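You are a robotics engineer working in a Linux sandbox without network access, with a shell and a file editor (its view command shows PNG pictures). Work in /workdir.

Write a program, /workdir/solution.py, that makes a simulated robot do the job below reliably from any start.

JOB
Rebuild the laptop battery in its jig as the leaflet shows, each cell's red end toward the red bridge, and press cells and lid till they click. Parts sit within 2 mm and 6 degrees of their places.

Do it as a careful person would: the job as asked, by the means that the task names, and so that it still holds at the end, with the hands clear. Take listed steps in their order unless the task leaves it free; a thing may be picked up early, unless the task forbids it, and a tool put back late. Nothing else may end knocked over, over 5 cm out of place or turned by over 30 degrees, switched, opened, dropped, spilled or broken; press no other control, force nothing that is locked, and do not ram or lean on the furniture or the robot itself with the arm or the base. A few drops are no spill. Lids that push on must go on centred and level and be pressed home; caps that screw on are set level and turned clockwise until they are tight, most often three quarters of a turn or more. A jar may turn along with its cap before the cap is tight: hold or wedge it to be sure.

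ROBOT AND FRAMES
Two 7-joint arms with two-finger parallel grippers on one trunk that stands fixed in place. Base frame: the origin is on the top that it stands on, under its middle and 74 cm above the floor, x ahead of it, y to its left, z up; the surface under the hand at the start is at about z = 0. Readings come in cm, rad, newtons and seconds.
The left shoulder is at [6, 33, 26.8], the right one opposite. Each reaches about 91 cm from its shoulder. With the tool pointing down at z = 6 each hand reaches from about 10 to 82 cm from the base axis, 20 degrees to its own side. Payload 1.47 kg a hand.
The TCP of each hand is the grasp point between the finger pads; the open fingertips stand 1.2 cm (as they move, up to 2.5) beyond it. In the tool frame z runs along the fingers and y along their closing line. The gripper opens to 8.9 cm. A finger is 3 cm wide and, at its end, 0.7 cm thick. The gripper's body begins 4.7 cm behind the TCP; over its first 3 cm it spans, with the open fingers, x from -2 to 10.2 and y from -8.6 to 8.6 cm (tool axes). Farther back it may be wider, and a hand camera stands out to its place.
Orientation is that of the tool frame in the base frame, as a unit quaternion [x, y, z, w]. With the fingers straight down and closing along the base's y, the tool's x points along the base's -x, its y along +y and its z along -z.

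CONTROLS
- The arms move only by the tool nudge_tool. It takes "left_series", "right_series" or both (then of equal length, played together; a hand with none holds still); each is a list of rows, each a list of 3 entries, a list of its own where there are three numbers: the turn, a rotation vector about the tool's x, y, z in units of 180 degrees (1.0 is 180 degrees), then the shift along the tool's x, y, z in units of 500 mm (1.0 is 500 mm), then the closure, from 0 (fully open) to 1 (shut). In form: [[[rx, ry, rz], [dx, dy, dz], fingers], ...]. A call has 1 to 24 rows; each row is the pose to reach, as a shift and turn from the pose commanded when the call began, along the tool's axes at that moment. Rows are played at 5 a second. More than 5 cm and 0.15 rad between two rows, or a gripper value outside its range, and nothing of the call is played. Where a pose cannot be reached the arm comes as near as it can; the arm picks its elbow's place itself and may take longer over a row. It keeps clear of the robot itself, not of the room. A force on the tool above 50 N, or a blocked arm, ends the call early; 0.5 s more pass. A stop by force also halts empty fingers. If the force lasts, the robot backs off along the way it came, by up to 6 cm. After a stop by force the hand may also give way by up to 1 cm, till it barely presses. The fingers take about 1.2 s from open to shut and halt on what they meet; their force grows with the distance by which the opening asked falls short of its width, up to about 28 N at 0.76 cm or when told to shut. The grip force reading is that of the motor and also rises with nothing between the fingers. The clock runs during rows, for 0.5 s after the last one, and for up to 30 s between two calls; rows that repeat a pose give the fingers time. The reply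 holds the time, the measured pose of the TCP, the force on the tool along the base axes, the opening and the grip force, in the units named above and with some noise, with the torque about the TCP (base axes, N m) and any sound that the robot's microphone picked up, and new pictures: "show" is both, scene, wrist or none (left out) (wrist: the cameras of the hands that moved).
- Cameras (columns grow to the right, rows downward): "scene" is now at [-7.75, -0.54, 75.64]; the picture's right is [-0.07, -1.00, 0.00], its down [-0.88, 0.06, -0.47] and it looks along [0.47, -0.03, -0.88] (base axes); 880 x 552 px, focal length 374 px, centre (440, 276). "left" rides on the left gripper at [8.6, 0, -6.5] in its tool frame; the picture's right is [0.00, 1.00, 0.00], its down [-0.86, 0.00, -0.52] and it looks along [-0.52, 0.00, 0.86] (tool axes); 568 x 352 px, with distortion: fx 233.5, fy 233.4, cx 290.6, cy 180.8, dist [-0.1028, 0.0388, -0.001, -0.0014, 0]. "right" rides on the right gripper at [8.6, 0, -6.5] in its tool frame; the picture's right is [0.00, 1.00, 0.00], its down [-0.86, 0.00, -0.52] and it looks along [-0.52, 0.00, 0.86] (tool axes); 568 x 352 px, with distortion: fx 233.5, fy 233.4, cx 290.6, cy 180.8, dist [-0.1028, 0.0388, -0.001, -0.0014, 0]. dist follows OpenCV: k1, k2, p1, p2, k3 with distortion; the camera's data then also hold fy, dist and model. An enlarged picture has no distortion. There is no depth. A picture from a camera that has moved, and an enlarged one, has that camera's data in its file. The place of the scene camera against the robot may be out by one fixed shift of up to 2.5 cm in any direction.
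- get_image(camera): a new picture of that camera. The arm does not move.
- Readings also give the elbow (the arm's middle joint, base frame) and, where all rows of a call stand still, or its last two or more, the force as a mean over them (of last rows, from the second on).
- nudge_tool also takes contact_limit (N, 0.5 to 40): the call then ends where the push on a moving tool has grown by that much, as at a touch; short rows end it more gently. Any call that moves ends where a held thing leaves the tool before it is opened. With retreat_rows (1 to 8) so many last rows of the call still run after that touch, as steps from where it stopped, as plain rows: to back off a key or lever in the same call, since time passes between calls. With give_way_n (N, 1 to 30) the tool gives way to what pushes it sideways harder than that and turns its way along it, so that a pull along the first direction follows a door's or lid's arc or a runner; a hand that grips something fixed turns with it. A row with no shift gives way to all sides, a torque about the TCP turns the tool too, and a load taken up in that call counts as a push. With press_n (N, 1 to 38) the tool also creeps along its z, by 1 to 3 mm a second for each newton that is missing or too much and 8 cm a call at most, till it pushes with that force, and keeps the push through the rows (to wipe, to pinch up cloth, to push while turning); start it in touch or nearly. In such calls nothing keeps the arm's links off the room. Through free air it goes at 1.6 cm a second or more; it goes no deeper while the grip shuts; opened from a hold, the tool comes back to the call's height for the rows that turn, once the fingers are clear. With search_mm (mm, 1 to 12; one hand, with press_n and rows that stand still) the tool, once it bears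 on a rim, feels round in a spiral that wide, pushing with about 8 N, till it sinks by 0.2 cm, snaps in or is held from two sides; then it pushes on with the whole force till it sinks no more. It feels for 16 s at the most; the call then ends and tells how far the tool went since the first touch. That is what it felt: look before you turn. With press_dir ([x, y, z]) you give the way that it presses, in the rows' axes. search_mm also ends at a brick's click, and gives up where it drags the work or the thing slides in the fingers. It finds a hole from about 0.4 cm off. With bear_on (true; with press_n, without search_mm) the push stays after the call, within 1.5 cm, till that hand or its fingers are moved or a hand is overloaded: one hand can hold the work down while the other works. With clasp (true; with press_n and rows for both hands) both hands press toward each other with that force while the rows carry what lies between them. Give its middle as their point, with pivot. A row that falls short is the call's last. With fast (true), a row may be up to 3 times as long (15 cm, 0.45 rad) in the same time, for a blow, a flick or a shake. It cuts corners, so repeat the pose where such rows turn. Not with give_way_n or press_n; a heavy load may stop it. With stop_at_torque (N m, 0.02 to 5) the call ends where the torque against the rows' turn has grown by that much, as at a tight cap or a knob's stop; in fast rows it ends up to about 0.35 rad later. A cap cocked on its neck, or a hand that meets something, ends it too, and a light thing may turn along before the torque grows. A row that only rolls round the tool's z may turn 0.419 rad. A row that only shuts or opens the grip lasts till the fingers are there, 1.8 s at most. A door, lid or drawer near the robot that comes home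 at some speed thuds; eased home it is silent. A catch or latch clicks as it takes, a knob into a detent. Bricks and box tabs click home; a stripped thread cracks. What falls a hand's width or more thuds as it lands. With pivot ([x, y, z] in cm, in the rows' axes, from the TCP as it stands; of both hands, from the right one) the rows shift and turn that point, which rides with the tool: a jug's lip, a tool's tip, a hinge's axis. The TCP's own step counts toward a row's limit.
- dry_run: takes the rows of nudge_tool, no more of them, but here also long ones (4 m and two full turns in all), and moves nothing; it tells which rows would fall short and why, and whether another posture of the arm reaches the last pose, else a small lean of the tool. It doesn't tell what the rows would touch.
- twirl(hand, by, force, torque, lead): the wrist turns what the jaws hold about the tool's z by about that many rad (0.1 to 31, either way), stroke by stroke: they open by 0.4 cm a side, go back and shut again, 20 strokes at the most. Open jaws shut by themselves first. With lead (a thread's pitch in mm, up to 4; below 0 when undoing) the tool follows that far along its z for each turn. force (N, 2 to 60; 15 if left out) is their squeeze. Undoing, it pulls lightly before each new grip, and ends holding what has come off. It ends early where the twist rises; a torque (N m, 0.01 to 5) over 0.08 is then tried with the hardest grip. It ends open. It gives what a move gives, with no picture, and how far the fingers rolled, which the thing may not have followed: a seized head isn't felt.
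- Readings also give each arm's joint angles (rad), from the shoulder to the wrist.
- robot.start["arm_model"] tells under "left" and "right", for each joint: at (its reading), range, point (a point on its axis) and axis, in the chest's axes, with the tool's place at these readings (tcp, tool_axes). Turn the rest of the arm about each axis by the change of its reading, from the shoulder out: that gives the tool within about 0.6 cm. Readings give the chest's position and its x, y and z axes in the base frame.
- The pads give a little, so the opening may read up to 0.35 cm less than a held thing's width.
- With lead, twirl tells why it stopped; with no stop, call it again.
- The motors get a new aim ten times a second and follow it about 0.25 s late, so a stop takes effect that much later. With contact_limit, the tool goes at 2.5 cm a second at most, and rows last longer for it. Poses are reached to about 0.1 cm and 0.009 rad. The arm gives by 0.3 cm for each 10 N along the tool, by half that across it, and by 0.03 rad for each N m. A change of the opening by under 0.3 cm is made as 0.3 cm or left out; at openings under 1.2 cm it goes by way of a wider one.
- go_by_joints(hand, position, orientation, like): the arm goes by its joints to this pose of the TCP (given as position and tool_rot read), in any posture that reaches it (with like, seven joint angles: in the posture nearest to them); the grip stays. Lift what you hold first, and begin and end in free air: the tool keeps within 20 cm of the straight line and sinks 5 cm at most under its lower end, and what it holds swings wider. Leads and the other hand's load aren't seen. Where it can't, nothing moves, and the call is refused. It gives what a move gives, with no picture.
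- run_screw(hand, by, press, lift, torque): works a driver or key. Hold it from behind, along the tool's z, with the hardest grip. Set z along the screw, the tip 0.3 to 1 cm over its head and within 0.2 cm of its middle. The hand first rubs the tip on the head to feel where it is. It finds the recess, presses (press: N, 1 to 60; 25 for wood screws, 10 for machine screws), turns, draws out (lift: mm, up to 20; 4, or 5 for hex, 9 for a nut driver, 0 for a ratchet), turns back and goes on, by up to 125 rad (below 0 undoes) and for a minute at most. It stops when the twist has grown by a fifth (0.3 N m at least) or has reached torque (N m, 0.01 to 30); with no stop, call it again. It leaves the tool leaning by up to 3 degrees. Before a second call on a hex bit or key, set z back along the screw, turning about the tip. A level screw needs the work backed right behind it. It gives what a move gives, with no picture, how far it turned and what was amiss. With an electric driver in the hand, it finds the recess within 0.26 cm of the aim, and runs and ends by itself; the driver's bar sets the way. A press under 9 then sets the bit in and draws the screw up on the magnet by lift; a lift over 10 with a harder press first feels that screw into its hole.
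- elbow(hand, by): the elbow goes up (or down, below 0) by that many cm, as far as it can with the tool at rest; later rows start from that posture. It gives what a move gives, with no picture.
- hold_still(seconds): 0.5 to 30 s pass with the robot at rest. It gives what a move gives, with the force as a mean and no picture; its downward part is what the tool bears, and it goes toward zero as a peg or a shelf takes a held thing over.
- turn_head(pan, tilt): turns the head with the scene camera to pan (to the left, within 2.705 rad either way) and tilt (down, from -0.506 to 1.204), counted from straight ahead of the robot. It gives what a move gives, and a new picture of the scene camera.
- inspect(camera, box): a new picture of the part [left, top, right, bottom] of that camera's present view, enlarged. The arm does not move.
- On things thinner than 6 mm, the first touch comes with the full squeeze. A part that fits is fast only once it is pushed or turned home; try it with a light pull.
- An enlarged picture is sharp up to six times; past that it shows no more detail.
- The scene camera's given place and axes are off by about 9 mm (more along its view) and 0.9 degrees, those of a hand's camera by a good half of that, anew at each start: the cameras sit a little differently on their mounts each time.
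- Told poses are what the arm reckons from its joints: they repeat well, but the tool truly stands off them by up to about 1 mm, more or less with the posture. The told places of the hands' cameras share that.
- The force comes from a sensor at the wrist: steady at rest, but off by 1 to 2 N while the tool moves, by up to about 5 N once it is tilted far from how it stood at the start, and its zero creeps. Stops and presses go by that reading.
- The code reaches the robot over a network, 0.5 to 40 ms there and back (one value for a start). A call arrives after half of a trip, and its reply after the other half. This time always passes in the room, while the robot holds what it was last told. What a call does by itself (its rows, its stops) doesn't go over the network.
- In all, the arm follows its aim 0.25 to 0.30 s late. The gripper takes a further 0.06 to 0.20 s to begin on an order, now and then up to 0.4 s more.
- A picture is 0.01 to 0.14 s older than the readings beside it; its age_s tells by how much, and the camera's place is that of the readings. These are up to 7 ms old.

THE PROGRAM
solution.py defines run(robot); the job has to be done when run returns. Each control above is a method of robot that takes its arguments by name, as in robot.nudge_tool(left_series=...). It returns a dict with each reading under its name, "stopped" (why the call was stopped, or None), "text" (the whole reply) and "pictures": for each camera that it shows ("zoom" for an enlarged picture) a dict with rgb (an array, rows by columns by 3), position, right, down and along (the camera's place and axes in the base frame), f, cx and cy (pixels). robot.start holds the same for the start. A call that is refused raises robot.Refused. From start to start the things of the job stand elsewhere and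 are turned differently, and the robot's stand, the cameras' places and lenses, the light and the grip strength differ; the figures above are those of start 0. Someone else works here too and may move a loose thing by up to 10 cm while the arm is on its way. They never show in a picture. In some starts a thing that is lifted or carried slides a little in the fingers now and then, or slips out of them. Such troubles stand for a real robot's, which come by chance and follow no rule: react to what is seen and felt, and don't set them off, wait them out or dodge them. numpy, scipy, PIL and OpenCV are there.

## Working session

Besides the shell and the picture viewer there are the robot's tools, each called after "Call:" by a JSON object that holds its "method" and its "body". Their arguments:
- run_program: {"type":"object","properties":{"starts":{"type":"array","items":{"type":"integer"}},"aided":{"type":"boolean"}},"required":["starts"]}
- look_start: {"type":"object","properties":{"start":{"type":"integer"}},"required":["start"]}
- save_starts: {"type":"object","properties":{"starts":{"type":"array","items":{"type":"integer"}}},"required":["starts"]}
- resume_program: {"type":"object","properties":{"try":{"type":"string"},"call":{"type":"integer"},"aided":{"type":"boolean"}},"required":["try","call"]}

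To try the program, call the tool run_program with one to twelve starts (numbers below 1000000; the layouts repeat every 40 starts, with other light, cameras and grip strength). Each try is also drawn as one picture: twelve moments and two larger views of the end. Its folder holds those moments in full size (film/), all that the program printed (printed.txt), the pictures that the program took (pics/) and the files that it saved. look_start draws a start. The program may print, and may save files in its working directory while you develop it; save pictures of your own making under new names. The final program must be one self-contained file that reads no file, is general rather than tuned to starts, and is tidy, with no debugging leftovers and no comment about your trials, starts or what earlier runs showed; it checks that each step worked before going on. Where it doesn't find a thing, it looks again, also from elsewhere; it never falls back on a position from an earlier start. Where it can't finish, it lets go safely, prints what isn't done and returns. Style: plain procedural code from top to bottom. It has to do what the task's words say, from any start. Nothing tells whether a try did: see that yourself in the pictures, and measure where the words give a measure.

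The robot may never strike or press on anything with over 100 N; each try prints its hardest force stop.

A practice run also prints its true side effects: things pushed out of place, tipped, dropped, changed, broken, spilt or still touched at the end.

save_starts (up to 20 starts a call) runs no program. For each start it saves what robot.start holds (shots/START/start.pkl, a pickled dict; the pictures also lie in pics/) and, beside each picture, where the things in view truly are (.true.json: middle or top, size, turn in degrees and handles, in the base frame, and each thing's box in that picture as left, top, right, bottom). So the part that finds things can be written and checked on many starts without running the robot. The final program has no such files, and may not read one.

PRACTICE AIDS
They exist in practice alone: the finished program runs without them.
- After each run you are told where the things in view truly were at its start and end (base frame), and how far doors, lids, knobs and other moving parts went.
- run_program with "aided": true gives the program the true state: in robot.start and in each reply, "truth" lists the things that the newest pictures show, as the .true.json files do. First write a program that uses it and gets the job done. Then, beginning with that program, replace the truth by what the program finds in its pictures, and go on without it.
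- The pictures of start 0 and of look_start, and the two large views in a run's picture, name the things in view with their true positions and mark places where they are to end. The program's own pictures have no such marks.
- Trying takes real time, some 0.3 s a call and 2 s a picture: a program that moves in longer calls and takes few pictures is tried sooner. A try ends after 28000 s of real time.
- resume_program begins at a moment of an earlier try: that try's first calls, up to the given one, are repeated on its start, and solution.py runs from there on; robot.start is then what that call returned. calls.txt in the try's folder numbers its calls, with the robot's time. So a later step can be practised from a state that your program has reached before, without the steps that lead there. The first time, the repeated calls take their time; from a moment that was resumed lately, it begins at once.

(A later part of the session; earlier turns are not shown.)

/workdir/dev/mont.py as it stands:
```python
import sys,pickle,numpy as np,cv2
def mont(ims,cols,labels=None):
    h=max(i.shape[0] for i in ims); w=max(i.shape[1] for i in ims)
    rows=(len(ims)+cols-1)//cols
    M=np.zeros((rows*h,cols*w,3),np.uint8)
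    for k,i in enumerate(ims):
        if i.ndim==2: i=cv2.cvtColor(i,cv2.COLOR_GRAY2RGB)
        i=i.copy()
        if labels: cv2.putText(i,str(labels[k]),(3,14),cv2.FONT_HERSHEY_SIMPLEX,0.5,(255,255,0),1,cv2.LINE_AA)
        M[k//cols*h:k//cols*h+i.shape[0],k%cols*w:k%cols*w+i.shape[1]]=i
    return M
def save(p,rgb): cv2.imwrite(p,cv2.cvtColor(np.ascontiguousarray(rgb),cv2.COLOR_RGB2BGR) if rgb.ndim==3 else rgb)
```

```bash
cd /workdir; wc runs/017_start13/trace.txt; awk 'NR>=1' runs/017_start13/trace.txt | cut -c1-170 | sed -n '150,420p'
```

```text
  326  3839 21758 runs/017_start13/trace.txt
#342 t=519 refine [-0.01  0.   -0.02 -0.    0.03  0.08] [0.97, 0.95]
#345 t=525 reach False [-0.45  0.03 -0.76  0.16  0.11 -0.06]
#346 t=526 hold left cost 17.0 final False width 1.8 lean 15 bite [1.6  0.36] held [ -2.35   0.     2.14 180.     0.   180.  ]
#349 t=531 refine [-0.    0.    0.   -0.    0.06 -0.01] [0.94, 0.86]
#351 t=537 reach True [ 0.02  0.01  0.01 -0.21  0.01 -0.15]
#352 t=538 grasp gap 1.8
#354 t=541 put down
#358 t=550   let go at [ -8.64  12.76   0.82 120.74   0.2   14.8 ]
#364 t=557 spot cell [0.95]
#366 t=559 match cell [38.57 -1.57  0.87 30.92  0.07 -0.  ] 0.97
#366 t=559 hold right cost 3.2 final True width 1.8 lean 0 bite [2.7 0.6] held [ -0.    0.    1.9   0.    0.  180. ]
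#369 t=563 refine [ 0.01  0.01 -0.01 -0.    0.01  0.03] [0.98, 0.97]
#371 t=569 reach True [-0.02 -0.01 -0.01 -0.03 -0.03  0.09]
#372 t=571 grasp gap 1.76
#375 t=574 STOP go_by_joints stopped (right hand): the held thing left the tool; the commanded pose is now the measured one
#375 t=574 TROUBLE the right arm was stopped (right hand): the held thing left the tool; the commanded pose is now the measured one
#375 t=574 TROUBLE the cell slipped out
fit_part: the cell slipped out
#375 t=574 put down
#375 t=574   let go at [ -8.67  12.8    8.91 120.8    0.16  -0.17]
#379 t=580 check jig [ 25.81 -10.22   0.02 -89.86   0.18  -0.02]
#382 t=583 spot cell []
#383 t=583 spot cell [0.79]
#385 t=586 spot cell [0.98]
#387 t=588 match cell [38.47 -1.5   0.89 30.79 -0.23  0.  ] 0.98
#387 t=588 hold right cost 3.1 final True width 1.8 lean 0 bite [2.7 0.6] held [ -0.    0.    1.9   0.    0.  180. ]
#390 t=593 refine [ 0.01 -0.01 -0.03 -0.   -0.   -0.01] [0.97, 0.96]
#392 t=599 reach True [ 0.01 -0.02 -0.   -0.   -0.24 -0.08]
#393 t=601 grasp gap 1.76
#401 t=614   jig [ 25.8  -10.23   0.   -89.86   0.1    0.05] [0.84, 0.76] [-0.05 -0.07 -0.05 -0.03 -0.06 -0.29]
#401 t=614   held moved [-0.01 -0.02  0.01  0.   -0.51 -0.18] [0.86]
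#403 t=619   let go at [ 5.57  1.84  3.16  0.29  0.1  -0.13]
#407 t=621   jig [ 25.8  -10.23   0.02 -89.89   0.08   0.06] [0.81, 0.76] [-0.04 -0.09 -0.08 -0.02 -0.09 -0.21]
#407 t=621   seated [-0.    0.02 -0.01  0.    0.02  0.23] [0.58, 0.67, 0.67] pressed
#407 t=621   press
#410 t=626 heard: snap 
#415 t=630   jig [ 25.85 -10.21   0.01 -90.03   0.02   0.01] [0.76, 0.76] [-0.05 -0.1  -0.04  0.03 -0.01 -0.06]
#415 t=630   seated [ 0.01  0.02 -0.    0.    0.48  0.21] [0.68, 0.67, 0.67] home
#415 t=630 do_step cpu 10.5
== checkpoint 6_415 at call 415
#415 t=630 STEP 6 cell
#420 t=639 spot cell []
#421 t=639 spot cell [0.79]
#425 t=646 spot cell [0.98, 0.86]
#428 t=652 match cell [39.75 12.79  1.37 90.03  0.17  0.  ] 0.98
#428 t=652 hold left cost 3.3 final True width 1.8 lean 0 bite [2.7 0.6] held [  0.    0.    1.9 180.    0.  180. ]
#431 t=656 refine [ 0.   -0.01  0.03  0.   -0.06 -0.02] [0.94, 0.82]
#433 t=662 reach True [ 0.03  0.   -0.05 -0.16 -0.05 -0.15]
#434 t=664 grasp gap 1.8
#443 t=678   jig [ 25.81 -10.16  -0.02 -90.03   0.13  -0.01] [0.75, 0.8] [-0.03 -0.03  0.02  0.04 -0.05  0.09]
#443 t=678   held moved [ 0.07  0.   -0.04 -0.    0.65  0.32] [0.86]
#445 t=683   let go at [-1.31  1.86  3.17 -0.11 -0.17  0.02]
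#449 t=685   jig [ 25.81 -10.18   0.04 -89.95   0.1   -0.  ] [0.67, 0.97] [-0.05 -0.04 -0.05  0.04 -0.   -0.01]
#449 t=685   seated [ 0.02 -0.05  0.02 -0.    0.27 -0.22] [0.71, 0.78, 0.8] pressed
#449 t=685   press
#454 t=694 heard: snap 15
#458 t=695   jig [ 25.82 -10.17   0.05 -90.04   0.04   0.01] [0.71, 0.95] [-0.02 -0.05 -0.04  0.02  0.03  0.12]
#458 t=695   seated [-0.   -0.    0.01 -0.    1.2  -0.69] [0.78, 0.82, 0.83] home
== checkpoint 7_458 at call 458
#458 t=695 STEP 7 cell
#468 t=712 spot cell [0.99]
#471 t=718 match cell [  20.25   28.39    1.4  -107.72  -10.56   -0.02] 0.96
#471 t=718 hold right cost 5.3 final True width 1.8 lean 18 bite [2.7  0.41] held [ -0.55   0.     2.09 180.     0.   180.  ]
#474 t=724 refine [ 0.01  0.01  0.02 -0.01 -0.05  0.01] [0.92, 0.79]
#476 t=730 reach True [ 0.   -0.01  0.04 -0.25  0.05  0.12]
#477 t=731 grasp gap 1.8
#486 t=745   jig [ 25.79 -10.22  -0.03 -89.91   0.02   0.01] [0.88, 0.65] [-0.06 -0.16 -0.04 -0.1   0.05 -0.79]
#486 t=745   held moved [ 0.2  -0.01 -0.06  0.   -0.01  0.16] [0.84]
#488 t=749   let go at [-8.38  1.74  3.1   0.04  0.09 -0.18]
#492 t=752   jig [ 25.8  -10.19  -0.02 -89.92   0.03  -0.  ] [0.87, 0.79] [-0.01 -0.08 -0.07 -0.    0.04 -0.28]
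#492 t=752   seated [-0.    0.    0.01  0.    0.56  0.03] [0.84, 0.84, 0.84] pressed
#492 t=752   press
#497 t=760 heard: snap 15
#501 t=762   jig [ 25.8  -10.21  -0.01 -90.09   0.    -0.02] [0.88, 0.77] [-0.05 -0.07 -0.06  0.01  0.06 -0.07]
#501 t=762   seated [-0.   -0.01  0.01 -0.    0.33  0.17] [0.81, 0.82, 0.82] home
== checkpoint 8_501 at call 501
#501 t=762 STEP 8 cell
#507 t=772 spot cell [0.98, 0.88]
#509 t=776 match cell [ 15.35   7.9    0.83 -67.86   0.11  -0.  ] 0.95
#509 t=776 hold left cost 5.5 final True width 1.8 lean 0 bite [2.7 0.6] held [ -1.65  -0.     1.9    0.     0.   180.  ]
#512 t=780 refine [ 0.01  0.02  0.02 -0.   -0.02  0.  ] [0.92, 0.98]
#515 t=786 reach False [-0.03 -0.01 -0.78  0.03  0.25 -0.03]
#516 t=788 hold left cost 7.0 final True width 1.8 lean 15 bite [1.6  0.56] held [  1.65   0.     1.87   0.    15.   180.  ]
#519 t=790 refine [-0.01 -0.    0.    0.   -0.02 -0.01] [0.93, 0.98]
#522 t=797 reach False [-0.2   0.03 -0.71  0.14  0.06  0.08]
#523 t=798 hold left cost 7.4 final False width 6.5 lean 15 bite [1.34 0.8 ] held [ -0.55  -0.     1.67  90.     0.   180.  ]
#526 t=802 refine [ 0.02 -0.02 -0.02  0.   -0.09 -0.05] [0.96, 0.96]
#528 t=808 reach True [-0.   -0.01 -0.04  0.12  0.07 -0.  ]
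#529 t=809 grasp gap 6.48
#531 t=812 TROUBLE the cell slipped out
fit_part: the cell slipped out
#531 t=812 put down
#531 t=812   let go at [-18.46  -9.77   8.72  22.17  -0.03 -14.99]
#534 t=815 heard: thud 
#537 t=820 check jig [ 25.8  -10.21  -0.01 -90.09   0.    -0.02]
#540 t=825 spot cell [0.75, 0.64]
#542 t=826 spot cell [0.92, 0.91, 0.78]
#543 t=826 spot cell [1.0, 0.8, 0.77, 0.66]
#545 t=829 spot cell [0.96]
#547 t=830 spot cell [0.96, 0.96]
#550 t=836 match cell [  18.8    17.61    1.35 -105.37    0.83   -0.04] 0.91
#550 t=836 hold right cost 5.7 final True width 1.8 lean 1 bite [2.7 0.6] held [ -1.65   0.     1.9  180.     0.   180.  ]
#553 t=841 refine [ 0.02  0.02  0.06  0.   -0.05 -0.05] [0.88, 0.84]
#556 t=847 reach False [ 0.01 -0.05 -1.15 -0.09 -0.04 -0.21]
#557 t=848 hold right cost 6.7 final True width 1.8 lean 1 bite [2.7 0.6] held [  1.65   0.     1.9  180.     0.   180.  ]
#560 t=850 refine [ 0.01 -0.01 -0.01  0.   -0.06  0.07] [0.88, 0.8]
#563 t=857 reach True [-0.02 -0.07 -0.46  0.17 -0.15  0.18]
#564 t=858 grasp gap 1.8
#573 t=872   jig [ 25.75 -10.23  -0.02 -90.03   0.01   0.  ] [0.91, 0.75] [-0.06 -0.06 -0.06  0.07 -0.04 -0.17]
#573 t=872   held moved [ 0.03  0.06 -0.01 -0.   -1.27  0.3 ] [0.83]
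#575 t=877   let go at [ 5.63 -1.73  2.76 -0.09 -0.22  0.08]
#579 t=879   jig [ 25.77 -10.21  -0.02 -90.02   0.01  -0.01] [0.95, 0.79] [-0.04 -0.11 -0.05  0.01 -0.04 -0.38]
#579 t=879 TROUBLE the cell cannot be made out in its seat
#579 t=879   seated [ 0.02 -0.02  0.    0.02 -0.   -0.01] [0.47, 0.59, 0.59] pressed
fit_part: the cell cannot be made out in its seat
#583 t=886 check jig [ 25.77 -10.21  -0.02 -90.02   0.01  -0.01]
#586 t=890 spot cell [0.71, 0.63]
#588 t=891 match cell [ 27.36  -8.83   2.79 -88.78   2.43  -0.02] 0.77
#588 t=891 hold right cost 5.0 final True width 1.8 lean 2 bite [2.7 0.6] held [  0.    0.    1.9 180.    0.  180. ]
#591 t=896 refine [-0.02  0.09 -0.15  0.   -0.01  0.06] [0.75, 0.61]
#593 t=902 reach True [-0.03 -0.01 -0.06 -0.05 -0.01  0.14]
#596 t=906 TROUBLE the fingers missed the cell
fit_part: the fingers missed the cell
#599 t=908 check jig [ 25.77 -10.21  -0.02 -90.02   0.01  -0.01]
#602 t=912 spot cell [0.81, 0.59]
#604 t=914 match cell [ 27.36  -8.82   2.8  -89.21   2.23  -0.04] 0.75
#604 t=914 hold right cost 4.8 final True width 1.8 lean 2 bite [2.7 0.6] held [  0.    0.    1.9 180.    0.  180. ]
#607 t=918 refine [-0.01  0.11 -0.17  0.   -0.01  0.09] [0.73, 0.6]
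#609 t=925 reach True [-0.   -0.05  0.02  0.11  0.11  0.07]
#612 t=928 TROUBLE the fingers missed the cell
fit_part: the fingers missed the cell
#615 t=931 check jig [ 25.77 -10.21  -0.02 -90.02   0.01  -0.01]
#618 t=935 spot cell [0.69, 0.64]
#620 t=936 match cell [ 27.36  -8.86   2.85 -89.24   1.53  -0.03] 0.75
#620 t=936 hold right cost 4.8 final True width 1.8 lean 2 bite [2.7 0.6] held [ -0.55   0.     1.9  180.     0.   180.  ]
#623 t=942 refine [-0.06  0.14 -0.24  0.    0.05 -0.14] [0.74, 0.63]
#625 t=948 reach True [ 0.   -0.04  0.01 -0.03  0.12 -0.19]
#628 t=951 TROUBLE the fingers missed the cell
fit_part: the fingers missed the cell
#631 t=954 check jig [ 25.77 -10.21  -0.02 -90.02   0.01  -0.01]
#634 t=958 spot cell [0.82, 0.57]
#636 t=959 match cell [ 27.4   -8.85   2.79 -88.85   2.2   -0.02] 0.74
#636 t=959 hold right cost 5.1 final True width 1.8 lean 2 bite [2.7 0.6] held [  0.    0.    1.9 180.    0.  180. ]
#639 t=964 refine [-0.03  0.09 -0.17 -0.    0.03  0.05] [0.76, 0.6]
#642 t=972 reach True [-0.02 -0.02 -0.    0.11 -0.2   0.07]
#645 t=975 TROUBLE the fingers missed the cell
fit_part: the fingers missed the cell
#648 t=978 check jig [ 25.77 -10.21  -0.02 -90.02   0.01  -0.01]
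#651 t=982 spot cell [0.77, 0.62]
#652 t=982 spot cell [0.69, 0.67]
#657 t=990 spot cell []
#658 t=990 spot cell [0.89]
#660 t=992 spot cell [0.88]
#662 t=995 spot cell [0.98]
#664 t=998 match cell [  32.34   24.74    1.68 -106.68    5.49    0.06] 0.99
#664 t=998 hold left cost 5.0 final True width 1.8 lean 5 bite [2.7 0.6] held [  1.65   0.     1.9  180.     0.   180.  ]
#667 t=1004 refine [-0.    0.01  0.01 -0.    0.01  0.02] [0.95, 0.86]
#670 t=1011 reach True [-0.01 -0.03 -0.26 -0.2  -0.02  0.1 ]
#671 t=1012 grasp gap 1.8
#680 t=1024   jig [ 25.84 -10.17   0.   -90.37   0.07  -0.02] [0.88, 0.78] [-0.03 -0.12  0.    0.08  0.03  0.4 ]
#680 t=1024   held moved [ 0.    0.07 -0.08  0.    2.4   0.59] [0.8]
#685 t=1028   jig [ 25.85 -10.2   -0.03 -90.33   0.04  -0.01] [0.82, 0.8] [-0.08 -0.12  0.03  0.04  0.08  0.37]
#685 t=1028   held moved [-0.01 -0.    0.03  0.01 -0.48  0.06] [0.8]
#690 t=1031   jig [ 25.84 -10.2   -0.01 -90.29  -0.     0.  ] [0.79, 0.75] [-0.08 -0.13  0.01  0.05  0.13  0.3 ]
#690 t=1031   held moved [-0.   -0.   -0.01 -0.01  0.34 -0.13] [0.8]
#695 t=1034   jig [ 25.83 -10.19  -0.03 -90.28   0.02  -0.  ] [0.8, 0.76] [-0.07 -0.12  0.03  0.08  0.11  0.3 ]
#695 t=1034   held moved [-0.01  0.   -0.01 -0.    0.45  0.03] [0.78]
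#700 t=1037   jig [ 25.85 -10.2   -0.04 -90.26   0.01   0.  ] [0.8, 0.76] [-0.08 -0.13  0.03  0.06  0.12  0.27]
#700 t=1037   held moved [-0.    0.   -0.   -0.01  0.08 -0.12] [0.8]
#705 t=1040   jig [ 25.84 -10.21  -0.01 -90.27  -0.02   0.01] [0.78, 0.75] [-0.09 -0.13  0.    0.06  0.15  0.28]
#705 t=1040   held moved [ 0.03 -0.   -0.02  0.   -0.11  0.02] [0.8]
#710 t=1043   jig [ 25.84 -10.24  -0.02 -90.34   0.02  -0.  ] [0.8, 0.75] [-0.12 -0.13  0.03  0.08  0.11  0.36]
#710 t=1043   held moved [-0.02 -0.    0.01  0.   -0.09  0.06] [0.8]
#715 t=1046   jig [ 25.85 -10.22  -0.06 -90.23   0.04  -0.01] [0.8, 0.75] [-0.1  -0.13  0.05  0.07  0.07  0.26]
#715 t=1046   held moved [-0.02  0.01  0.01 -0.01  0.42 -0.19] [0.81]
#718 t=1050 TROUBLE the cell does not go in
#718 t=1050 END
```

```bash
cd /workdir; cut -c1-170 runs/017_start13/trace.txt | sed -n '95,150p'; cat dev/v.py; python3 dev/v.py 017_start13 3 'fit_0579_mis*' 'fit_0588_match*' 'fit_0573_held*'
```

```text
#224 t=336   seated [-0.    0.01 -0.01 -0.42  0.31 -0.23] [0.68, 0.67, 0.67] home
== checkpoint 4_224 at call 224
#224 t=336 STEP 4 white bridge
#229 t=346 spot white bridge [0.95]
#233 t=351 spot white bridge [0.87]
#235 t=355 match white bridge [ 29.5  -31.98   1.55   0.23   0.     0.  ] 0.85
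#235 t=355 hold right cost 5.1 final True width 0.4 lean 0 bite [2.77 0.75] held [ -0.     0.     2.31  90.     0.   180.  ]
#239 t=360 refine [-0.    0.   -0.1   0.01  0.03  0.04] [0.84, 0.6]
#241 t=366 reach True [-0.01  0.01  0.02  0.02  0.19  0.11]
#242 t=368 grasp gap 0.4
#252 t=381   jig [ 25.79 -10.25  -0.01 -89.86   0.16   0.04] [0.77, 0.87] [-0.14 -0.08 -0.04 -0.05  0.02 -0.29]
#252 t=381   held moved [-0.01 -0.04 -0.17  0.07  0.28  0.61] [0.66, 0.66, 0.66, 0.32, 0.67, 0.46, 0.33, 0.66, 0.67, 0.66, 0.27, 0.46, 0.66, 0.21, 0.38, 0.45, 0.26, 0.66]
#254 t=386   let go at [ -4.88   0.03   2.9  179.92   0.2   -0.12]
#258 t=388   jig [ 25.81 -10.22   0.02 -89.86   0.18  -0.02] [0.85, 0.81] [-0.09 -0.1  -0.08  0.02 -0.01 -0.29]
#258 t=388   seated [-0.02  0.02  0.   -0.01  0.8   0.7 ] [0.7, 0.71, 0.38] home
== checkpoint 5_258 at call 258
#258 t=388 STEP 5 cell
#264 t=398 spot cell [0.99, 0.61]
#267 t=404 match cell [  20.44   28.31    1.38 -106.84  -10.59   -0.11] 0.96
#267 t=404 hold right cost 5.9 final True width 1.8 lean 18 bite [2.7  0.41] held [ -0.55   0.     2.09 180.     0.   180.  ]
#270 t=409 refine [ 0.02 -0.01  0.03  0.01 -0.01 -0.02] [0.91, 0.8]
#272 t=415 reach True [-0.03 -0.02  0.01 -0.04  0.24 -0.02]
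#273 t=416 grasp gap 1.8
#274 t=418 STOP nudge_tool stopped in row 5 (right hand): the held thing left the tool; the commanded pose is now the measured one
#274 t=418 TROUBLE the cell slipped out
fit_part: the cell slipped out
#274 t=418 put down
#274 t=418   let go at [-38.63  -5.27   3.33 -17.03 -10.67 -14.95]
#281 t=427 check jig [ 25.81 -10.22   0.02 -89.86   0.18  -0.02]
#284 t=431 spot cell []
#285 t=431 spot cell [0.86, 0.21]
#288 t=436 spot cell [0.98, 0.97, 0.89]
#290 t=438 match cell [ 34.68  13.38   1.45 -29.08  -0.17   0.  ] 0.97
#290 t=438 hold left cost 4.8 final True width 1.8 lean 0 bite [2.7 0.6] held [  1.65  -0.     1.9    0.     0.   180.  ]
#293 t=442 refine [ 0.01  0.01 -0.03  0.   -0.01  0.01] [0.94, 0.81]
#296 t=448 reach False [-0.01  0.07 -1.13  0.08 -0.04  0.22]
#297 t=450 hold left cost 7.3 final False width 6.5 lean 0 bite [1.5 1.1] held [  0.    -0.     1.37 -90.     0.   180.  ]
#300 t=454 refine [-0.   -0.01  0.05  0.    0.01 -0.01] [0.98, 0.98]
#303 t=460 reach False [ 0.   -0.01 -1.38  0.06 -0.07 -0.01]
#304 t=461 hold left cost 7.5 final True width 1.8 lean 0 bite [2.7 0.6] held [ -1.65  -0.     1.9    0.     0.   180.  ]
#307 t=466 refine [ 0.    0.01 -0.05  0.    0.03  0.05] [0.97, 0.98]
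#310 t=471 reach False [ 0.03  0.04 -1.13 -0.11 -0.17 -0.07]
#311 t=472 hold left cost 10.4 final False width 1.8 lean 0 bite [1.1 0.6] held [  3.45   0.     1.9    0.     0.   180.  ]
#314 t=475 refine [ 0.   -0.01  0.01  0.    0.   -0.04] [0.94, 0.84]
#317 t=481 reach False [-0.01  0.03 -1.12  0.03 -0.25 -0.12]
#318 t=482 hold left cost 11.5 final True width 1.8 lean 0 bite [2.7 0.6] held [ -0.    0.    1.9   0.    0.  180. ]
#321 t=484 refine [ 0.    0.   -0.01  0.   -0.01  0.02] [0.96, 0.92]
#324 t=490 reach False [-0.01  0.   -1.15 -0.05  0.06 -0.09]
#325 t=491 hold left cost 11.4 final False width 6.5 lean 0 bite [1.2 1.1] held [  1.1   -0.     1.37 -90.     0.   180.  ]
#328 t=496 refine [-0.   -0.01  0.05  0.   -0.01 -0.  ] [0.98, 0.98]
#331 t=502 reach False [ 0.04  0.05 -1.54  0.06 -0.07  0.02]
#332 t=502 hold left cost 12.3 final False width 6.5 lean 15 bite [0.95 1.1 ] held [ -1.65  -0.     1.37 -90.     0.   180.  ]
#335 t=505 refine [ 0.    0.   -0.01  0.    0.   -0.04] [0.98, 0.99]
#338 t=512 reach False [-0.   -0.03 -0.7  -0.05 -0.15  0.03]
#339 t=513 hold left cost 16.7 final True width 1.8 lean 30 bite [0.8  0.55] held [ -0.55   0.     3.05   0.    30.   180.  ]
#342 t=519 refine [-0.01  0.   -0.02 -0.    0.03  0.08] [0.97, 0.95]
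import sys,glob
sys.path.insert(0,'/workdir/dev')
from mont import *
# v.py run cols pattern... (pattern may end with @a:b)
run=sorted(glob.glob('/workdir/runs/*'))[-1] if sys.argv[1]=='-' else glob.glob('/workdir/runs/'+sys.argv[1]+'*')[0]
fs=[]
for p in sys.argv[3:]:
    p,_,sl=p.partition('@'); f=sorted(glob.glob(run+'/'+p))
    fs+=eval('f['+(sl or ':')+']')
print(run,len(fs))
save('/workdir/view/a.png',mont([cv2.imread(f)[...,::-1] for f in fs],int(sys.argv[2]),[f.split('/')[-1] for f in fs]))
/workdir/runs/017_start13 6
```

View /workdir/view/a.png

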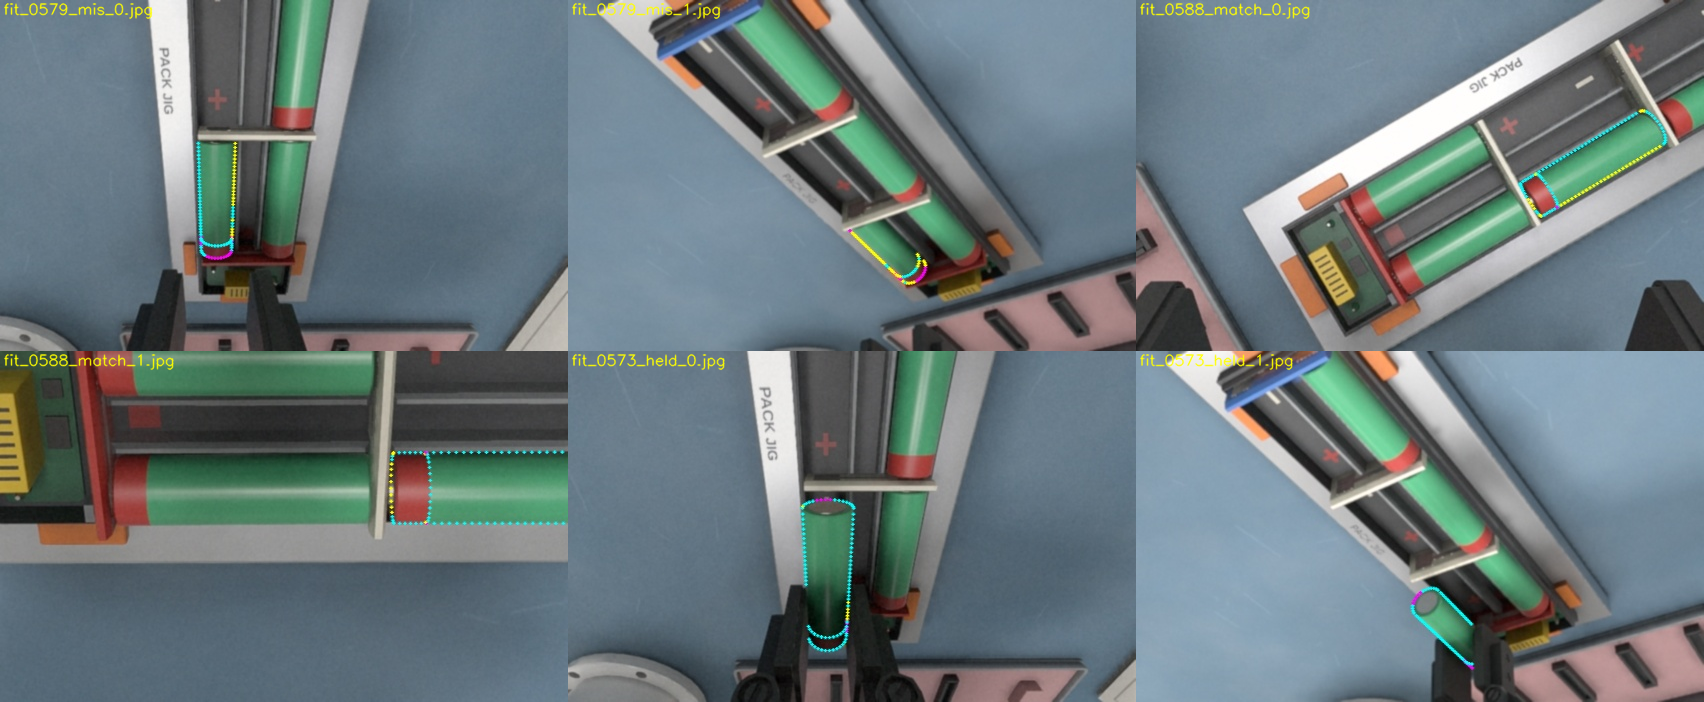

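View /workdir/runs/017_start13/film.png

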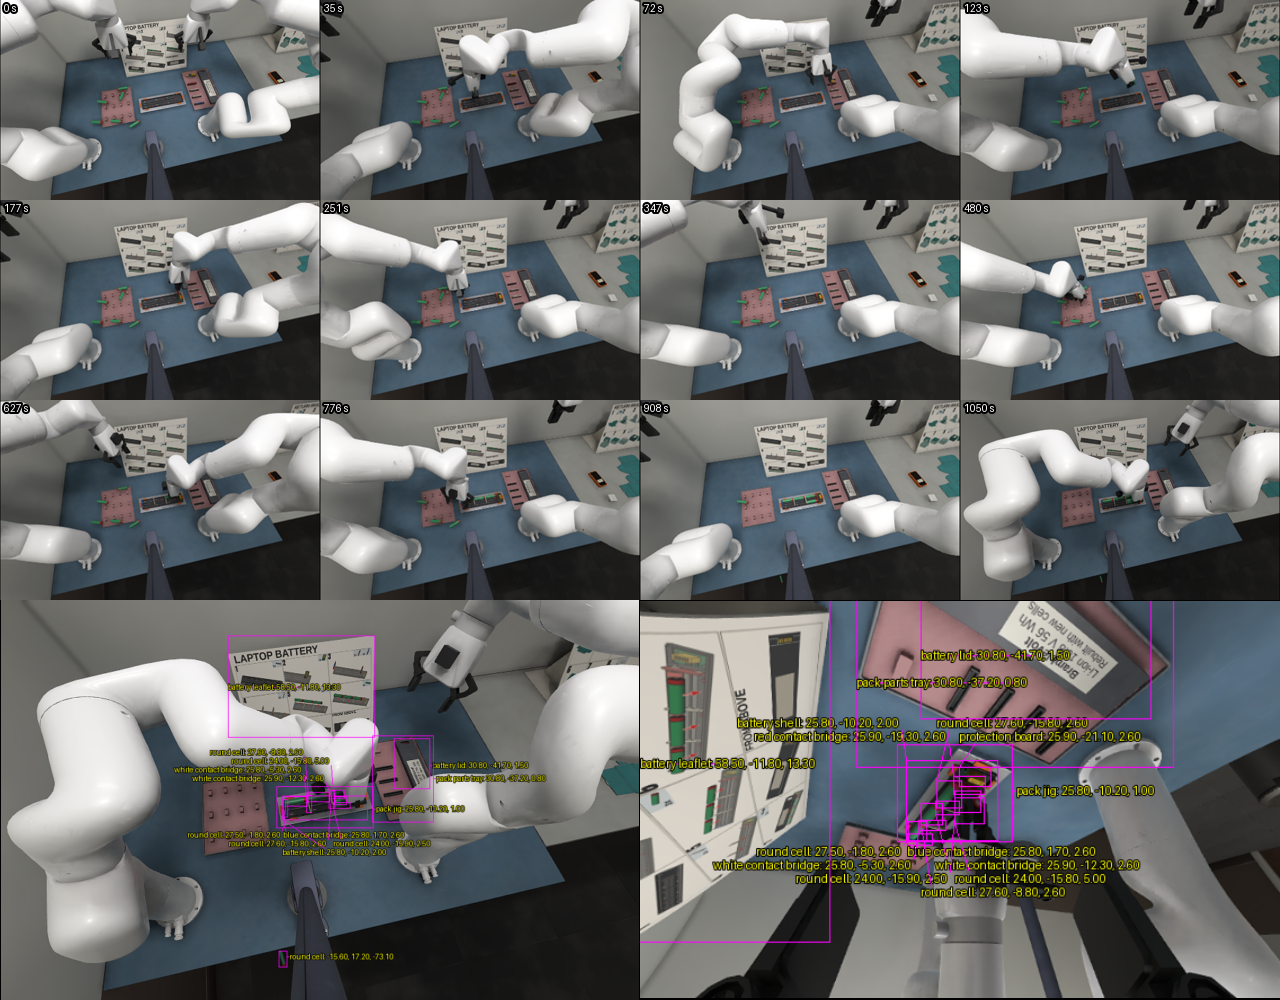

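```bash
cd /workdir; for d in runs/01[2-7]*; do f=$d/trace.txt; [ -f $f ] || f=$d/printed.txt; n=$(grep -c "grasp gap" $f); echo "$d grasps $n slips $(grep -c 'TROUBLE.*slipped' $f)"; grep -B3 "TROUBLE.*slipped" $f | grep -E "grasp gap|slipped|STOP" | cut -c1-90 | tr '\n' '|'; echo; done | grep -v '^$'
```

```text
runs/012_start4 grasps 0 slips 0
runs/013_start4 grasps 0 slips 1
#70 t=91 STOP nudge_tool stopped in row 4 (right hand): the held thing left the tool; the |#71 t=92 TROUBLE the red bridge slipped out|
runs/014_start4 grasps 0 slips 1
#312 t=417 STOP nudge_tool stopped in row 5 (left hand): the held thing left the tool; the|#313 t=418 TROUBLE the cell slipped out|
runs/015_start19 grasps 13 slips 0
runs/015_start2 grasps 15 slips 0
runs/015_start4 grasps 14 slips 1
#376 t=554 grasp gap 1.76|#377 t=556 STOP nudge_tool stopped in row 5 (left hand): the held thing left the tool; the|#377 t=556 TROUBLE the cell slipped out|
runs/016_start0 grasps 0 slips 0
runs/016_start14 grasps 0 slips 0
runs/016_start15 grasps 0 slips 0
runs/016_start16 grasps 0 slips 0
runs/016_start20 grasps 0 slips 0
runs/016_start22 grasps 0 slips 0
runs/016_start24 grasps 0 slips 0
runs/016_start31 grasps 0 slips 0
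runs/016_start35 grasps 0 slips 0
runs/016_start5 grasps 0 slips 0
runs/016_start8 grasps 0 slips 0
runs/016_start9 grasps 0 slips 0
runs/017_start0 grasps 13 slips 0
runs/017_start13 grasps 17 slips 5
#49 t=61 grasp gap 2.6|#52 t=65 STOP go_by_joints stopped (right hand): the held thing left the tool; the command|#52 t=65 TROUBLE the board slipped out|#184 t=276 grasp gap 0.4|#186 t=278 STOP nudge_tool stopped in row 2 (left hand): the held thing left the tool; the|#186 t=278 TROUBLE the white bridge slipped out|#273 t=416 grasp gap 1.8|#274 t=418 STOP nudge_tool stopped in row 5 (right hand): the held thing left the tool; th|#274 t=418 TROUBLE the cell slipped out|#372 t=571 grasp gap 1.76|#375 t=574 STOP go_by_joints stopped (right hand): the held thing left the tool; the comma|#375 t=574 TROUBLE the cell slipped out|#529 t=809 grasp gap 6.48|#531 t=812 TROUBLE the cell slipped out|
runs/017_start2 grasps 13 slips 0
runs/017_start22 grasps 13 slips 0
runs/017_start27 grasps 13 slips 0
runs/017_start39 grasps 12 slips 0
```

```bash
cd /workdir; awk '/^#529 /,/^#535 /' runs/017_start13/calls.log | grep -vE "joint angles|elbow|chest|head pan|right_|tool_rot" | cut -c1-200; cat dev/ksim.py
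```

```text
#529 nudge_tool {'left_series': array([0., 0., 0., 0., 0., 0., 1.])}
clock: 809.0
left_position: [16.29, 8.24, 2.36]
left_contact_force: [0.5, 0.5, 0.5]
left_mean force: [0.42, 0.41, 0.33]
left_moment: [-0.06, 0.1, 0.01]
left_finger_gap: 6.48
left_grip_force: 27.8
left joints allow a turn about the tool's z of: [4.014, -2.269]
#530 nudge_tool {'left_series': array([-0.   , -0.   , -0.   , -0.518,  0.001, -1.932,  1.   ])}
clock: 810.5
left_position: [16.22, 8.19, 4.34]
left_contact_force: [0.4, 0.5, -0.3]
left_moment: [-0.08, 0.06, 0.01]
left_finger_gap: 6.48
left_grip_force: 27.4
left joints allow a turn about the tool's z of: [5.236, -2.269]
#531 nudge_tool {'left_series': array([-0.   , -0.   , -0.   , -0.777,  0.001, -5.898,  1.   ])}
clock: 811.5
left_position: [16.98, 8.63, 10.22]
left_contact_force: [0.5, 0.3, -0.1]
left_moment: [-0.07, 0.08, 0.01]
left_finger_gap: 6.08
left_grip_force: 1.0
left joints allow a turn about the tool's z of: [5.236, -2.443]
#532 nudge_tool {'left_series': array([0.   , 0.   , 0.   , 0.   , 0.   , 0.   , 0.146])}
clock: 812.8
left_position: [16.99, 8.58, 10.21]
left_contact_force: [0.4, 0.3, 0.3]
left_mean force: [0.51, 0.4, 0.15]
left_moment: [-0.05, 0.07, 0.01]
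left_finger_gap: 7.6
left_grip_force: 0.0
left joints allow a turn about the tool's z of: [5.236, -2.443]
#533 nudge_tool {'left_series': array([-0.   , -0.   , -0.   , -0.206,  0.   , -0.768,  0.146])}
clock: 813.5
left_position: [16.9, 8.53, 10.98]
left_contact_force: [0.3, 0.6, 0.0]
left_moment: [-0.1, 0.05, 0.01]
left_finger_gap: 7.6
left_grip_force: 0.0
left joints allow a turn about the tool's z of: [5.236, -2.443]
#534 go_by_joints {'hand': 'left', 'position': [31.777998834050067, 30.907040137867956, 32.32444923338946], 'like': [0.05029208843735733, -0.6528419453165207, 0.25616906017731284, 2.3419600468612156, 
clock: 815.1
left_position: [31.78, 30.92, 32.35]
left_contact_force: [1.0, 0.0, 0.0]
left_moment: [-0.01, 0.15, 0.05]
left_finger_gap: 7.6
left_grip_force: 0.1
heard: thud
#535 go_by_joints {'hand': 'left', 'position': [31.777998834050067, 30.907040137867956, 32.32444923338946], 'like': [0.050292088437357316, -0.6528419453165207, 0.25616906017731284, 2.3419600468612156,
"""kinematic dry run of the whole program with true poses"""
exec(open('/workdir/dev/off.py').read())
NAMES={'protection board':BOARD,'red contact bridge':RED,'blue contact bridge':BLUE,'white contact bridge':WHITE,'battery lid':LID,'round cell':CELL}
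class Robot:
    class Refused(Exception): pass
    def __init__(s,start): s.start=start; s.r={k:v for k,v in start.items() if k!='pictures'}; s.n=0; s.notes=[]; s.path=0
    def reply(s,text=''): s.n+=1; return dict(s.r,stopped=None,text=text)
    def set(s,h,q):
        s.path+=abs(np.array(q)-s.r[h+'_joint angles'])[:6].max()
        a,o=links(h,q); s.r[h+'_joint angles']=list(q); s.r[h+'_position']=o[0,6]; s.r[h+'_tool_rot']=Rotation.from_matrix(a[0,6]).as_quat()
    def go_by_joints(s,hand,position,orientation,like): s.set(hand,like); return s.reply()
    def nudge_tool(s,left_series=None,right_series=None,press_n=None,**k):
        h='left' if left_series else 'right'; rows=left_series or right_series; T=now.aimed[h]; r=rows[-1]
        goal=T@twist(np.r_[np.array(r[1])*50,np.array(r[0])*np.pi]); q0=joints(h)
        s.r[h+'_finger_gap']=(1-r[2])*OPEN if r[2]<1 else G.width
        if norm(between(T,goal))>.01:
            Q=postures(h,goal)
            if not len(Q): s.notes.append(f'{h} unreachable {goal[:3,3].round()}'); return s.reply()
            q=Q[norm(Q-q0,axis=1).argmin()]; c=clearance(h,q[None],gap(h),True)[0]
            if c<-.1:
                C,r=balls(h,q,gap(h)); x,y,z=C[0].T; foot,right,left=now.leaflet
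                D={'wall':now.wall-y-r,'leaf':np.max([.93*(foot+.4*z-x),right-y,y-left,z-27],0)-r,'table':(z-2-r)[:-4]}
                k=min(D,key=lambda k:D[k].min()); k=f'{k}{D[k].argmin()}' if D[k].min()<c+.01 else 'robot'
                s.notes.append(f'{len(now.done)} {h[0]} {k} {c:.1f} z{goal[2,3]:.0f}')
            s.set(h,q); s.r[h+'_position']=goal[:3,3]
        return s.reply('heard: snap' if press_n else '')
G=Record()
blank=lambda cam: Record(rgb=np.full((50,50,3),(60,90,120),np.float32),pose=shift(30,0,90)@DOWN,tool=tool(cam) if cam in SIDE else None,f=30,centre=np.array([25,25]),covers=[])
look=lambda cam,pts: blank(cam)
_room=measure_room
def measure_room(v,m): now.wall,now.back,now.leaflet=max(G.wall-m,49),G.back-m,(G.leaf[0]-m,G.leaf[1]-m,G.leaf[2]+m)
sight_jig=lambda cam,a:(blank(cam),G.jig)
balance_colours=lambda *a:0
calibrate_head=lambda:0
fit=lambda views,shape,guess,*a,**k:(guess,1)
spot=lambda v,part:[(p,1,p[:3,3]) for k,p in G.things if k is part]
is_loose=confirms=lambda *a:True
match=lambda views,part,place:min(((p,1) for k,p in G.things if k is part),key=lambda x:norm(x[0][:3,3]-place))
_grasp=grasp
def grasp(hand,part,pose,hold):
    G.width=hold.faces.width; G.things=[(k,p) for k,p in G.things if p is not pose]; G.log.append(f'{hand[0]}{hold.cost:.0f}' if hasattr(hold,'cost') else 'H'); return _grasp(hand,part,pose,hold)
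_put=put_down
def put_down():
    h=now.holding; _put(); p=tool(h.hand)@h.held; p=level(p); p[2,3]=.9 if h.part is not BOARD else 1; G.things.append((h.part,p))
_T=Trouble
class Trouble(_T):
    def __init__(s,m): super().__init__(m); R.notes.append(f'{len(now.done)} {m} in {sys._getframe(2).f_code.co_name}')
_bp=best_posture
_travel=travel
def travel(hand,pose,like=None):
    c=best_posture(hand,pose,gap(hand))[1]
    if 7<c<np.inf and like is None: R.notes.append(f'{len(now.done)} {hand} cost {c:.0f} {sys._getframe(1).f_code.co_name}')
    _travel(hand,pose,like)
print=lambda *a,**k:0
import builtins
for s in eval(sys.argv[1]):
    t0=time.time(); st=pickle.load(open(f'shots/{s}/start.pkl','rb')); p=st['pictures']['scene']; v=mkview(p,cv2.GaussianBlur(p['rgb'].astype(np.float32),(0,0),.7))
    w=v.rgb[(v.rgb[...,1]>150)&(v.rgb.max(2)<245)]; v.rgb*=np.median(w[:,1:2]/w,0); _room(v,0)
    T=json.load(open(f'shots/{s}/pics/000_scene.true.json'))['things']; c=[t for t in T if t['name']=='battery shell'][0]['centre']
    mid=now.leaflet[2]-20; G.wall,G.back,G.leaf=c[1]+59.5,c[0]+44,(c[0]+22,mid-21,mid+21); G.jig=shift(*c[:2],0)@turn('z',-90); G.log=[]
    G.things=[(NAMES[t['name']],shift(*t['centre'])@turn('z',t['yaw'])) for t in T if t['name'] in NAMES]
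    missing=12-len(G.things)
    while sum(k is CELL for k,_ in G.things)<6: G.things.append((CELL,shift(c[0]+3,c[1]+30,2.5)))
    R=Robot(st); run(R)
    builtins.print(s,'done',len(now.done),'calls',R.n,f'path {R.path:.0f} {time.time()-t0:.0f}s',' '.join(G.log),'|',' ; '.join(R.notes)[:int(sys.argv[2]) if len(sys.argv)>2 else 300],flush=True)
```

```bash
cd /workdir; cat dev/lg.py; python3 dev/lg.py 017_start13 right 589 597; python3 dev/lg.py 017_start13 right 574 577;  python3 dev/v.py 017_start13 3 'fit_0586_spot*' 'fit_0591_close*'; cat dev/t21.py dev/off.py
```

```text
import sys,re,glob
run=sorted(glob.glob('/workdir/runs/*'))[-1] if sys.argv[1]=='-' else glob.glob('/workdir/runs/'+sys.argv[1]+'*')[0]
hand=sys.argv[2]; a,b=int(sys.argv[3]),int(sys.argv[4])
for blk in re.split(r'(?m)^#',open(run+'/calls.log').read())[1:]:
    n=int(blk.split()[0])
    if a<=n<=b:
        L=blk.splitlines(); print('#'+re.sub(r'(\.\d\d)\d+',r'\1',L[0])[:230])
        out=[l.split(': ',1)[1] if l.startswith(hand+'_') else l for l in L[1:] if (l.startswith(hand+'_') and not any(k in l for k in ('elbow','mean','grip_f')) and ('joint' not in l or len(sys.argv)>5) and ('tool_rot' not in l or len(sys.argv)>5)) or not re.match(r'left|right|chest|head pan|clock|[\d.]+ times',l)]
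        if out: print('     ',' '.join(out)[:420])
#589 nudge_tool {'right_series': array([0.   , 0.   , 0.   , 0.   , 0.   , 0.   , 0.71])}
      [24.61, -14.68, 15.81] [0.3, 0.2, 0.0] [-0.03, 0.04, 0.02] 2.48
#590 go_by_joints {'hand': 'right', 'position': [27.37, -9.18, 11.18], 'like': [0.71, -0.34, 0.12, 2.75, 0.10, 0.69, -0.85], 'orientation': [0.69, 0.71, 0.01, -0.01]}
      [27.37, -9.18, 11.14] [0.4, 0.2, 0.1] [-0.02, 0.05, 0.02] 2.48
#591 inspect {'camera': 'right', 'box': [184, 107, 395, 238]}
#592 nudge_tool {'right_series': array([-0.   , -0.   , -0.   ,  0.02,  0.09,  3.15,  0.71]), 'contact_limit': 5}
      [27.46, -9.05, 8.06] [0.1, 0.3, 0.0] [-0.04, 0.02, 0.02] 2.48
#593 nudge_tool {'right_series': array([-0.   ,  0.   , -0.   , -0.   , -0.   ,  3.5  ,  0.71]), 'contact_limit': 3}
      [27.47, -8.92, 4.59] [0.3, 0.3, 0.4] [-0.02, 0.01, 0.01] 2.48
#594 nudge_tool {'right_series': array([0., 0., 0., 0., 0., 0., 1.])}
      [27.46, -8.91, 4.62] [-1.0, -0.1, 3.1] [-0.09, -0.05, -0.18] 2.32
#595 nudge_tool {'right_series': array([0.   , 0.   , 0.   , 0.   , 0.   , 0.   , 0.71])}
      [27.46, -8.91, 4.59] [-0.5, 0.2, 2.5] [-0.08, 0.02, -0.01] 2.52
#596 nudge_tool {'right_series': array([-0.   ,  0.   , -0.   , -0.   ,  0.   , -6.5  ,  0.71])}
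      [27.45, -9.19, 10.99] [0.2, 0.4, 0.1] [-0.06, 0.02, 0.01] 2.52
#597 go_by_joints {'hand': 'right', 'position': [36.37, -17.93, 30.92], 'like': [0.37, -0.49, 0.05, 2.27, 0.04, 1.34, -1.19], 'orientation': [0.69, 0.72, 0.01, -0.00]}
      [36.34, -17.96, 30.94] [0.2, 0.0, -0.4] [0.01, 0.03, 0.01] 2.52
#574 nudge_tool {'right_series': array([-0.   ,  0.00, -0.00, -0.1  , -0.09,  0.56 ,  1.   ]), 'contact_limit': 5}
      [24.04, -17.6, 6.81] [0.0, 0.3, -0.7] [-0.04, -0.01, 0.01] 1.8
#575 nudge_tool {'right_series': array([ 0.   , -0.   ,  0.   , -0.05,  0.00,  2.19,  1.   ]), 'contact_limit': 5}
      [24.03, -17.6, 5.06] [0.5, 0.3, 1.0] [-0.1, 0.01, 0.01] 1.8 stopped in row 19 (right hand): the force on the tool changed by as much as was asked; the commanded pose now lies on the row's line, as far along as the tool got
#576 nudge_tool {'right_series': array([0.   , 0.   , 0.   , 0.   , 0.   , 0.   , 0.71])}
      [24.03, -17.61, 5.05] [0.2, 0.4, 0.0] [-0.05, 0.04, 0.02] 2.48
#577 nudge_tool {'right_series': array([ 0.   , -0.   ,  0.   ,  0.   ,  0.   , -5.5  ,  0.71])}
      [24.01, -17.71, 10.58] [0.1, 0.4, 0.2] [-0.06, 0.01, 0.01] 2.48
/workdir/runs/017_start13 4
exec(open('/workdir/dev/off.py').read())
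R={}
for f in sorted(glob.glob('runs/015_*/keep_*_mis.pkl')):
    d=kl(f); part=PARTS[d['part']]; seat=d['seat']; now.jig=d['jig']; V=d['views']
    k=[i for i,(p,s) in enumerate(STEPS) if np.allclose(s,seat)][0]; now.done=STEPS[:k]
    shape=[p for p in part.shape if p[0]!='grey']; C=covers(now.jig)
    for tag,D in (('as is',np.eye(4)),('z+.4',shift(0,0,-.4)),('z+.8',shift(0,0,-.8)),('tilt',turn('y' if part in (CELL,LID) else 'x',-5 if part is not LID else -1.5)),('x+.5',shift(-.5,0,0))):
        S=now.jig@seat@D
        p,s=fit(V,shape,S,np.minimum(part.slack,.02),(.25,.15,.1,.1),covers=C)
        p2,s2=fit(V,shape,S,part.slack,(1,1,.6,.4,.25,.15,.1),covers=C)
        if s2>s+.15: p,s=p2,s2
        m=put(inv(S)@p,bounds(part))-bounds(part)
        R.setdefault((part.name.split()[-1],tag),[]).append((s,norm(m[:,:2],axis=1).max(),m[:,2].max()))
for k,v in R.items(): v=np.array(v); print(k,len(v),'share',v[:,0].min().round(2),'aside',np.percentile(v[:,1],[0,50,100]).round(2),'above',np.percentile(v[:,2],[0,10,50,100]).round(2))
"""offline helpers"""
import sys,glob,json,pickle,time
sys.path.insert(0,'/workdir/dev')
for f in sorted(glob.glob('/workdir/src/*.py')): exec(compile(open(f).read(),f,'exec'))
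from mont import mont,save
np.set_printoptions(precision=3, suppress=True, linewidth=170)
MOUNT0=frame((8.63,0,-6.48),np.array([[0,1,0],[-.8561,0,-.5168],[-.5168,0,.8561]]).T)
def mkview(d,rgb):
    pose=frame(d['position'],Rotation.from_matrix(np.array([d['right'],d['down'],d['along']]).T).as_matrix())
    return Record(rgb=rgb.astype(np.float32),pose=pose,tool=pose@inv(MOUNT0),f=d['f'],centre=np.array([d['cx'],d['cy']])-.5,covers=[])
def load(f): return mkview(json.load(open(f.replace('.png','.json'))),cv2.imread(f)[...,::-1])
def draw(view,shape,pose,covers=(),reach=.1,gain=1.3,up=1,im=None):
    if im is None: im=cv2.resize((255*(np.clip(view.rgb,0,255)/255)**(1/gain)).astype(np.uint8),None,fx=up,fy=up,interpolation=cv2.INTER_CUBIC)
    P,N,ok=edges(view,shape,pose,reach,list(covers)+[solid(c,-.03)@inv(pose) for _,c in shape])
    m=(P*N).sum(1)
    for p,o,e,z in zip(project(view,P),ok,m,P[:,2]):
        c=(255,0,255) if not o else (0,255,255) if abs(e)<max(.06,1.2*z/view.f) else (255,255,0)
        cv2.circle(im,tuple((((p+.5)*up-.5)*16).astype(int)),20,c,-1,cv2.LINE_AA,4)
    return im
def six(T): return np.r_[T[:3,3],Rotation.from_matrix(T[:3,:3]).as_euler('ZYX',degrees=True)]
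def kl(f):
    d=pickle.load(open(f,'rb'))
    for v in d['views']:
        v.rgb=v.rgb.astype(np.float32)
        if v.covers and isinstance(v.covers[0],tuple): v.covers=[solid(put(p,b)) for p,bs in v.covers for b in bs]
    return d
PARTS={p.name:p for p,_ in STEPS}
def cp(f,q=None):
    vars(now).update(pickle.load(open(f,'rb'))[1]); now.done=STEPS[:len(now.done)]
    now.readings={h+'_joint angles':[0,-.72,0,2.44,0,1.41,1.5*SIDE[h]] for h in SIDE}
    now.readings.update({h+'_finger_gap':8.9 for h in SIDE})
def crop(v,pose,part,W=376,H=260,gain=1.2,shape=None,covers=(),margin=.4):
    px=project(v,put(inv(v.pose)@pose,bounds(part,margin))); c=px.mean(0); h=max(np.ptp(px,axis=0)/(W,H))
    M=np.array([[1/h,0,W/2-c[0]/h],[0,1/h,H/2-c[1]/h]])
    im=cv2.warpAffine((255*(np.clip(v.rgb,0,255)/255)**(1/gain)).astype(np.uint8),M,(W,H),flags=cv2.INTER_CUBIC)
    if shape:
        P,N,ok=edges(v,shape,pose,.1,list(covers)+[solid(k,-.03)@inv(pose) for _,k in shape]); m=(P*N).sum(1)
        for p,o,e,z in zip(project(v,P),ok,m,P[:,2]):
            col=(255,0,255) if not o else (0,255,255) if abs(e)<max(.06,1.2*z/v.f) else (255,255,0)
            cv2.circle(im,tuple((M@np.r_[p,1]*16).astype(int)),24,col,-1,cv2.LINE_AA,4)
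    return im
```

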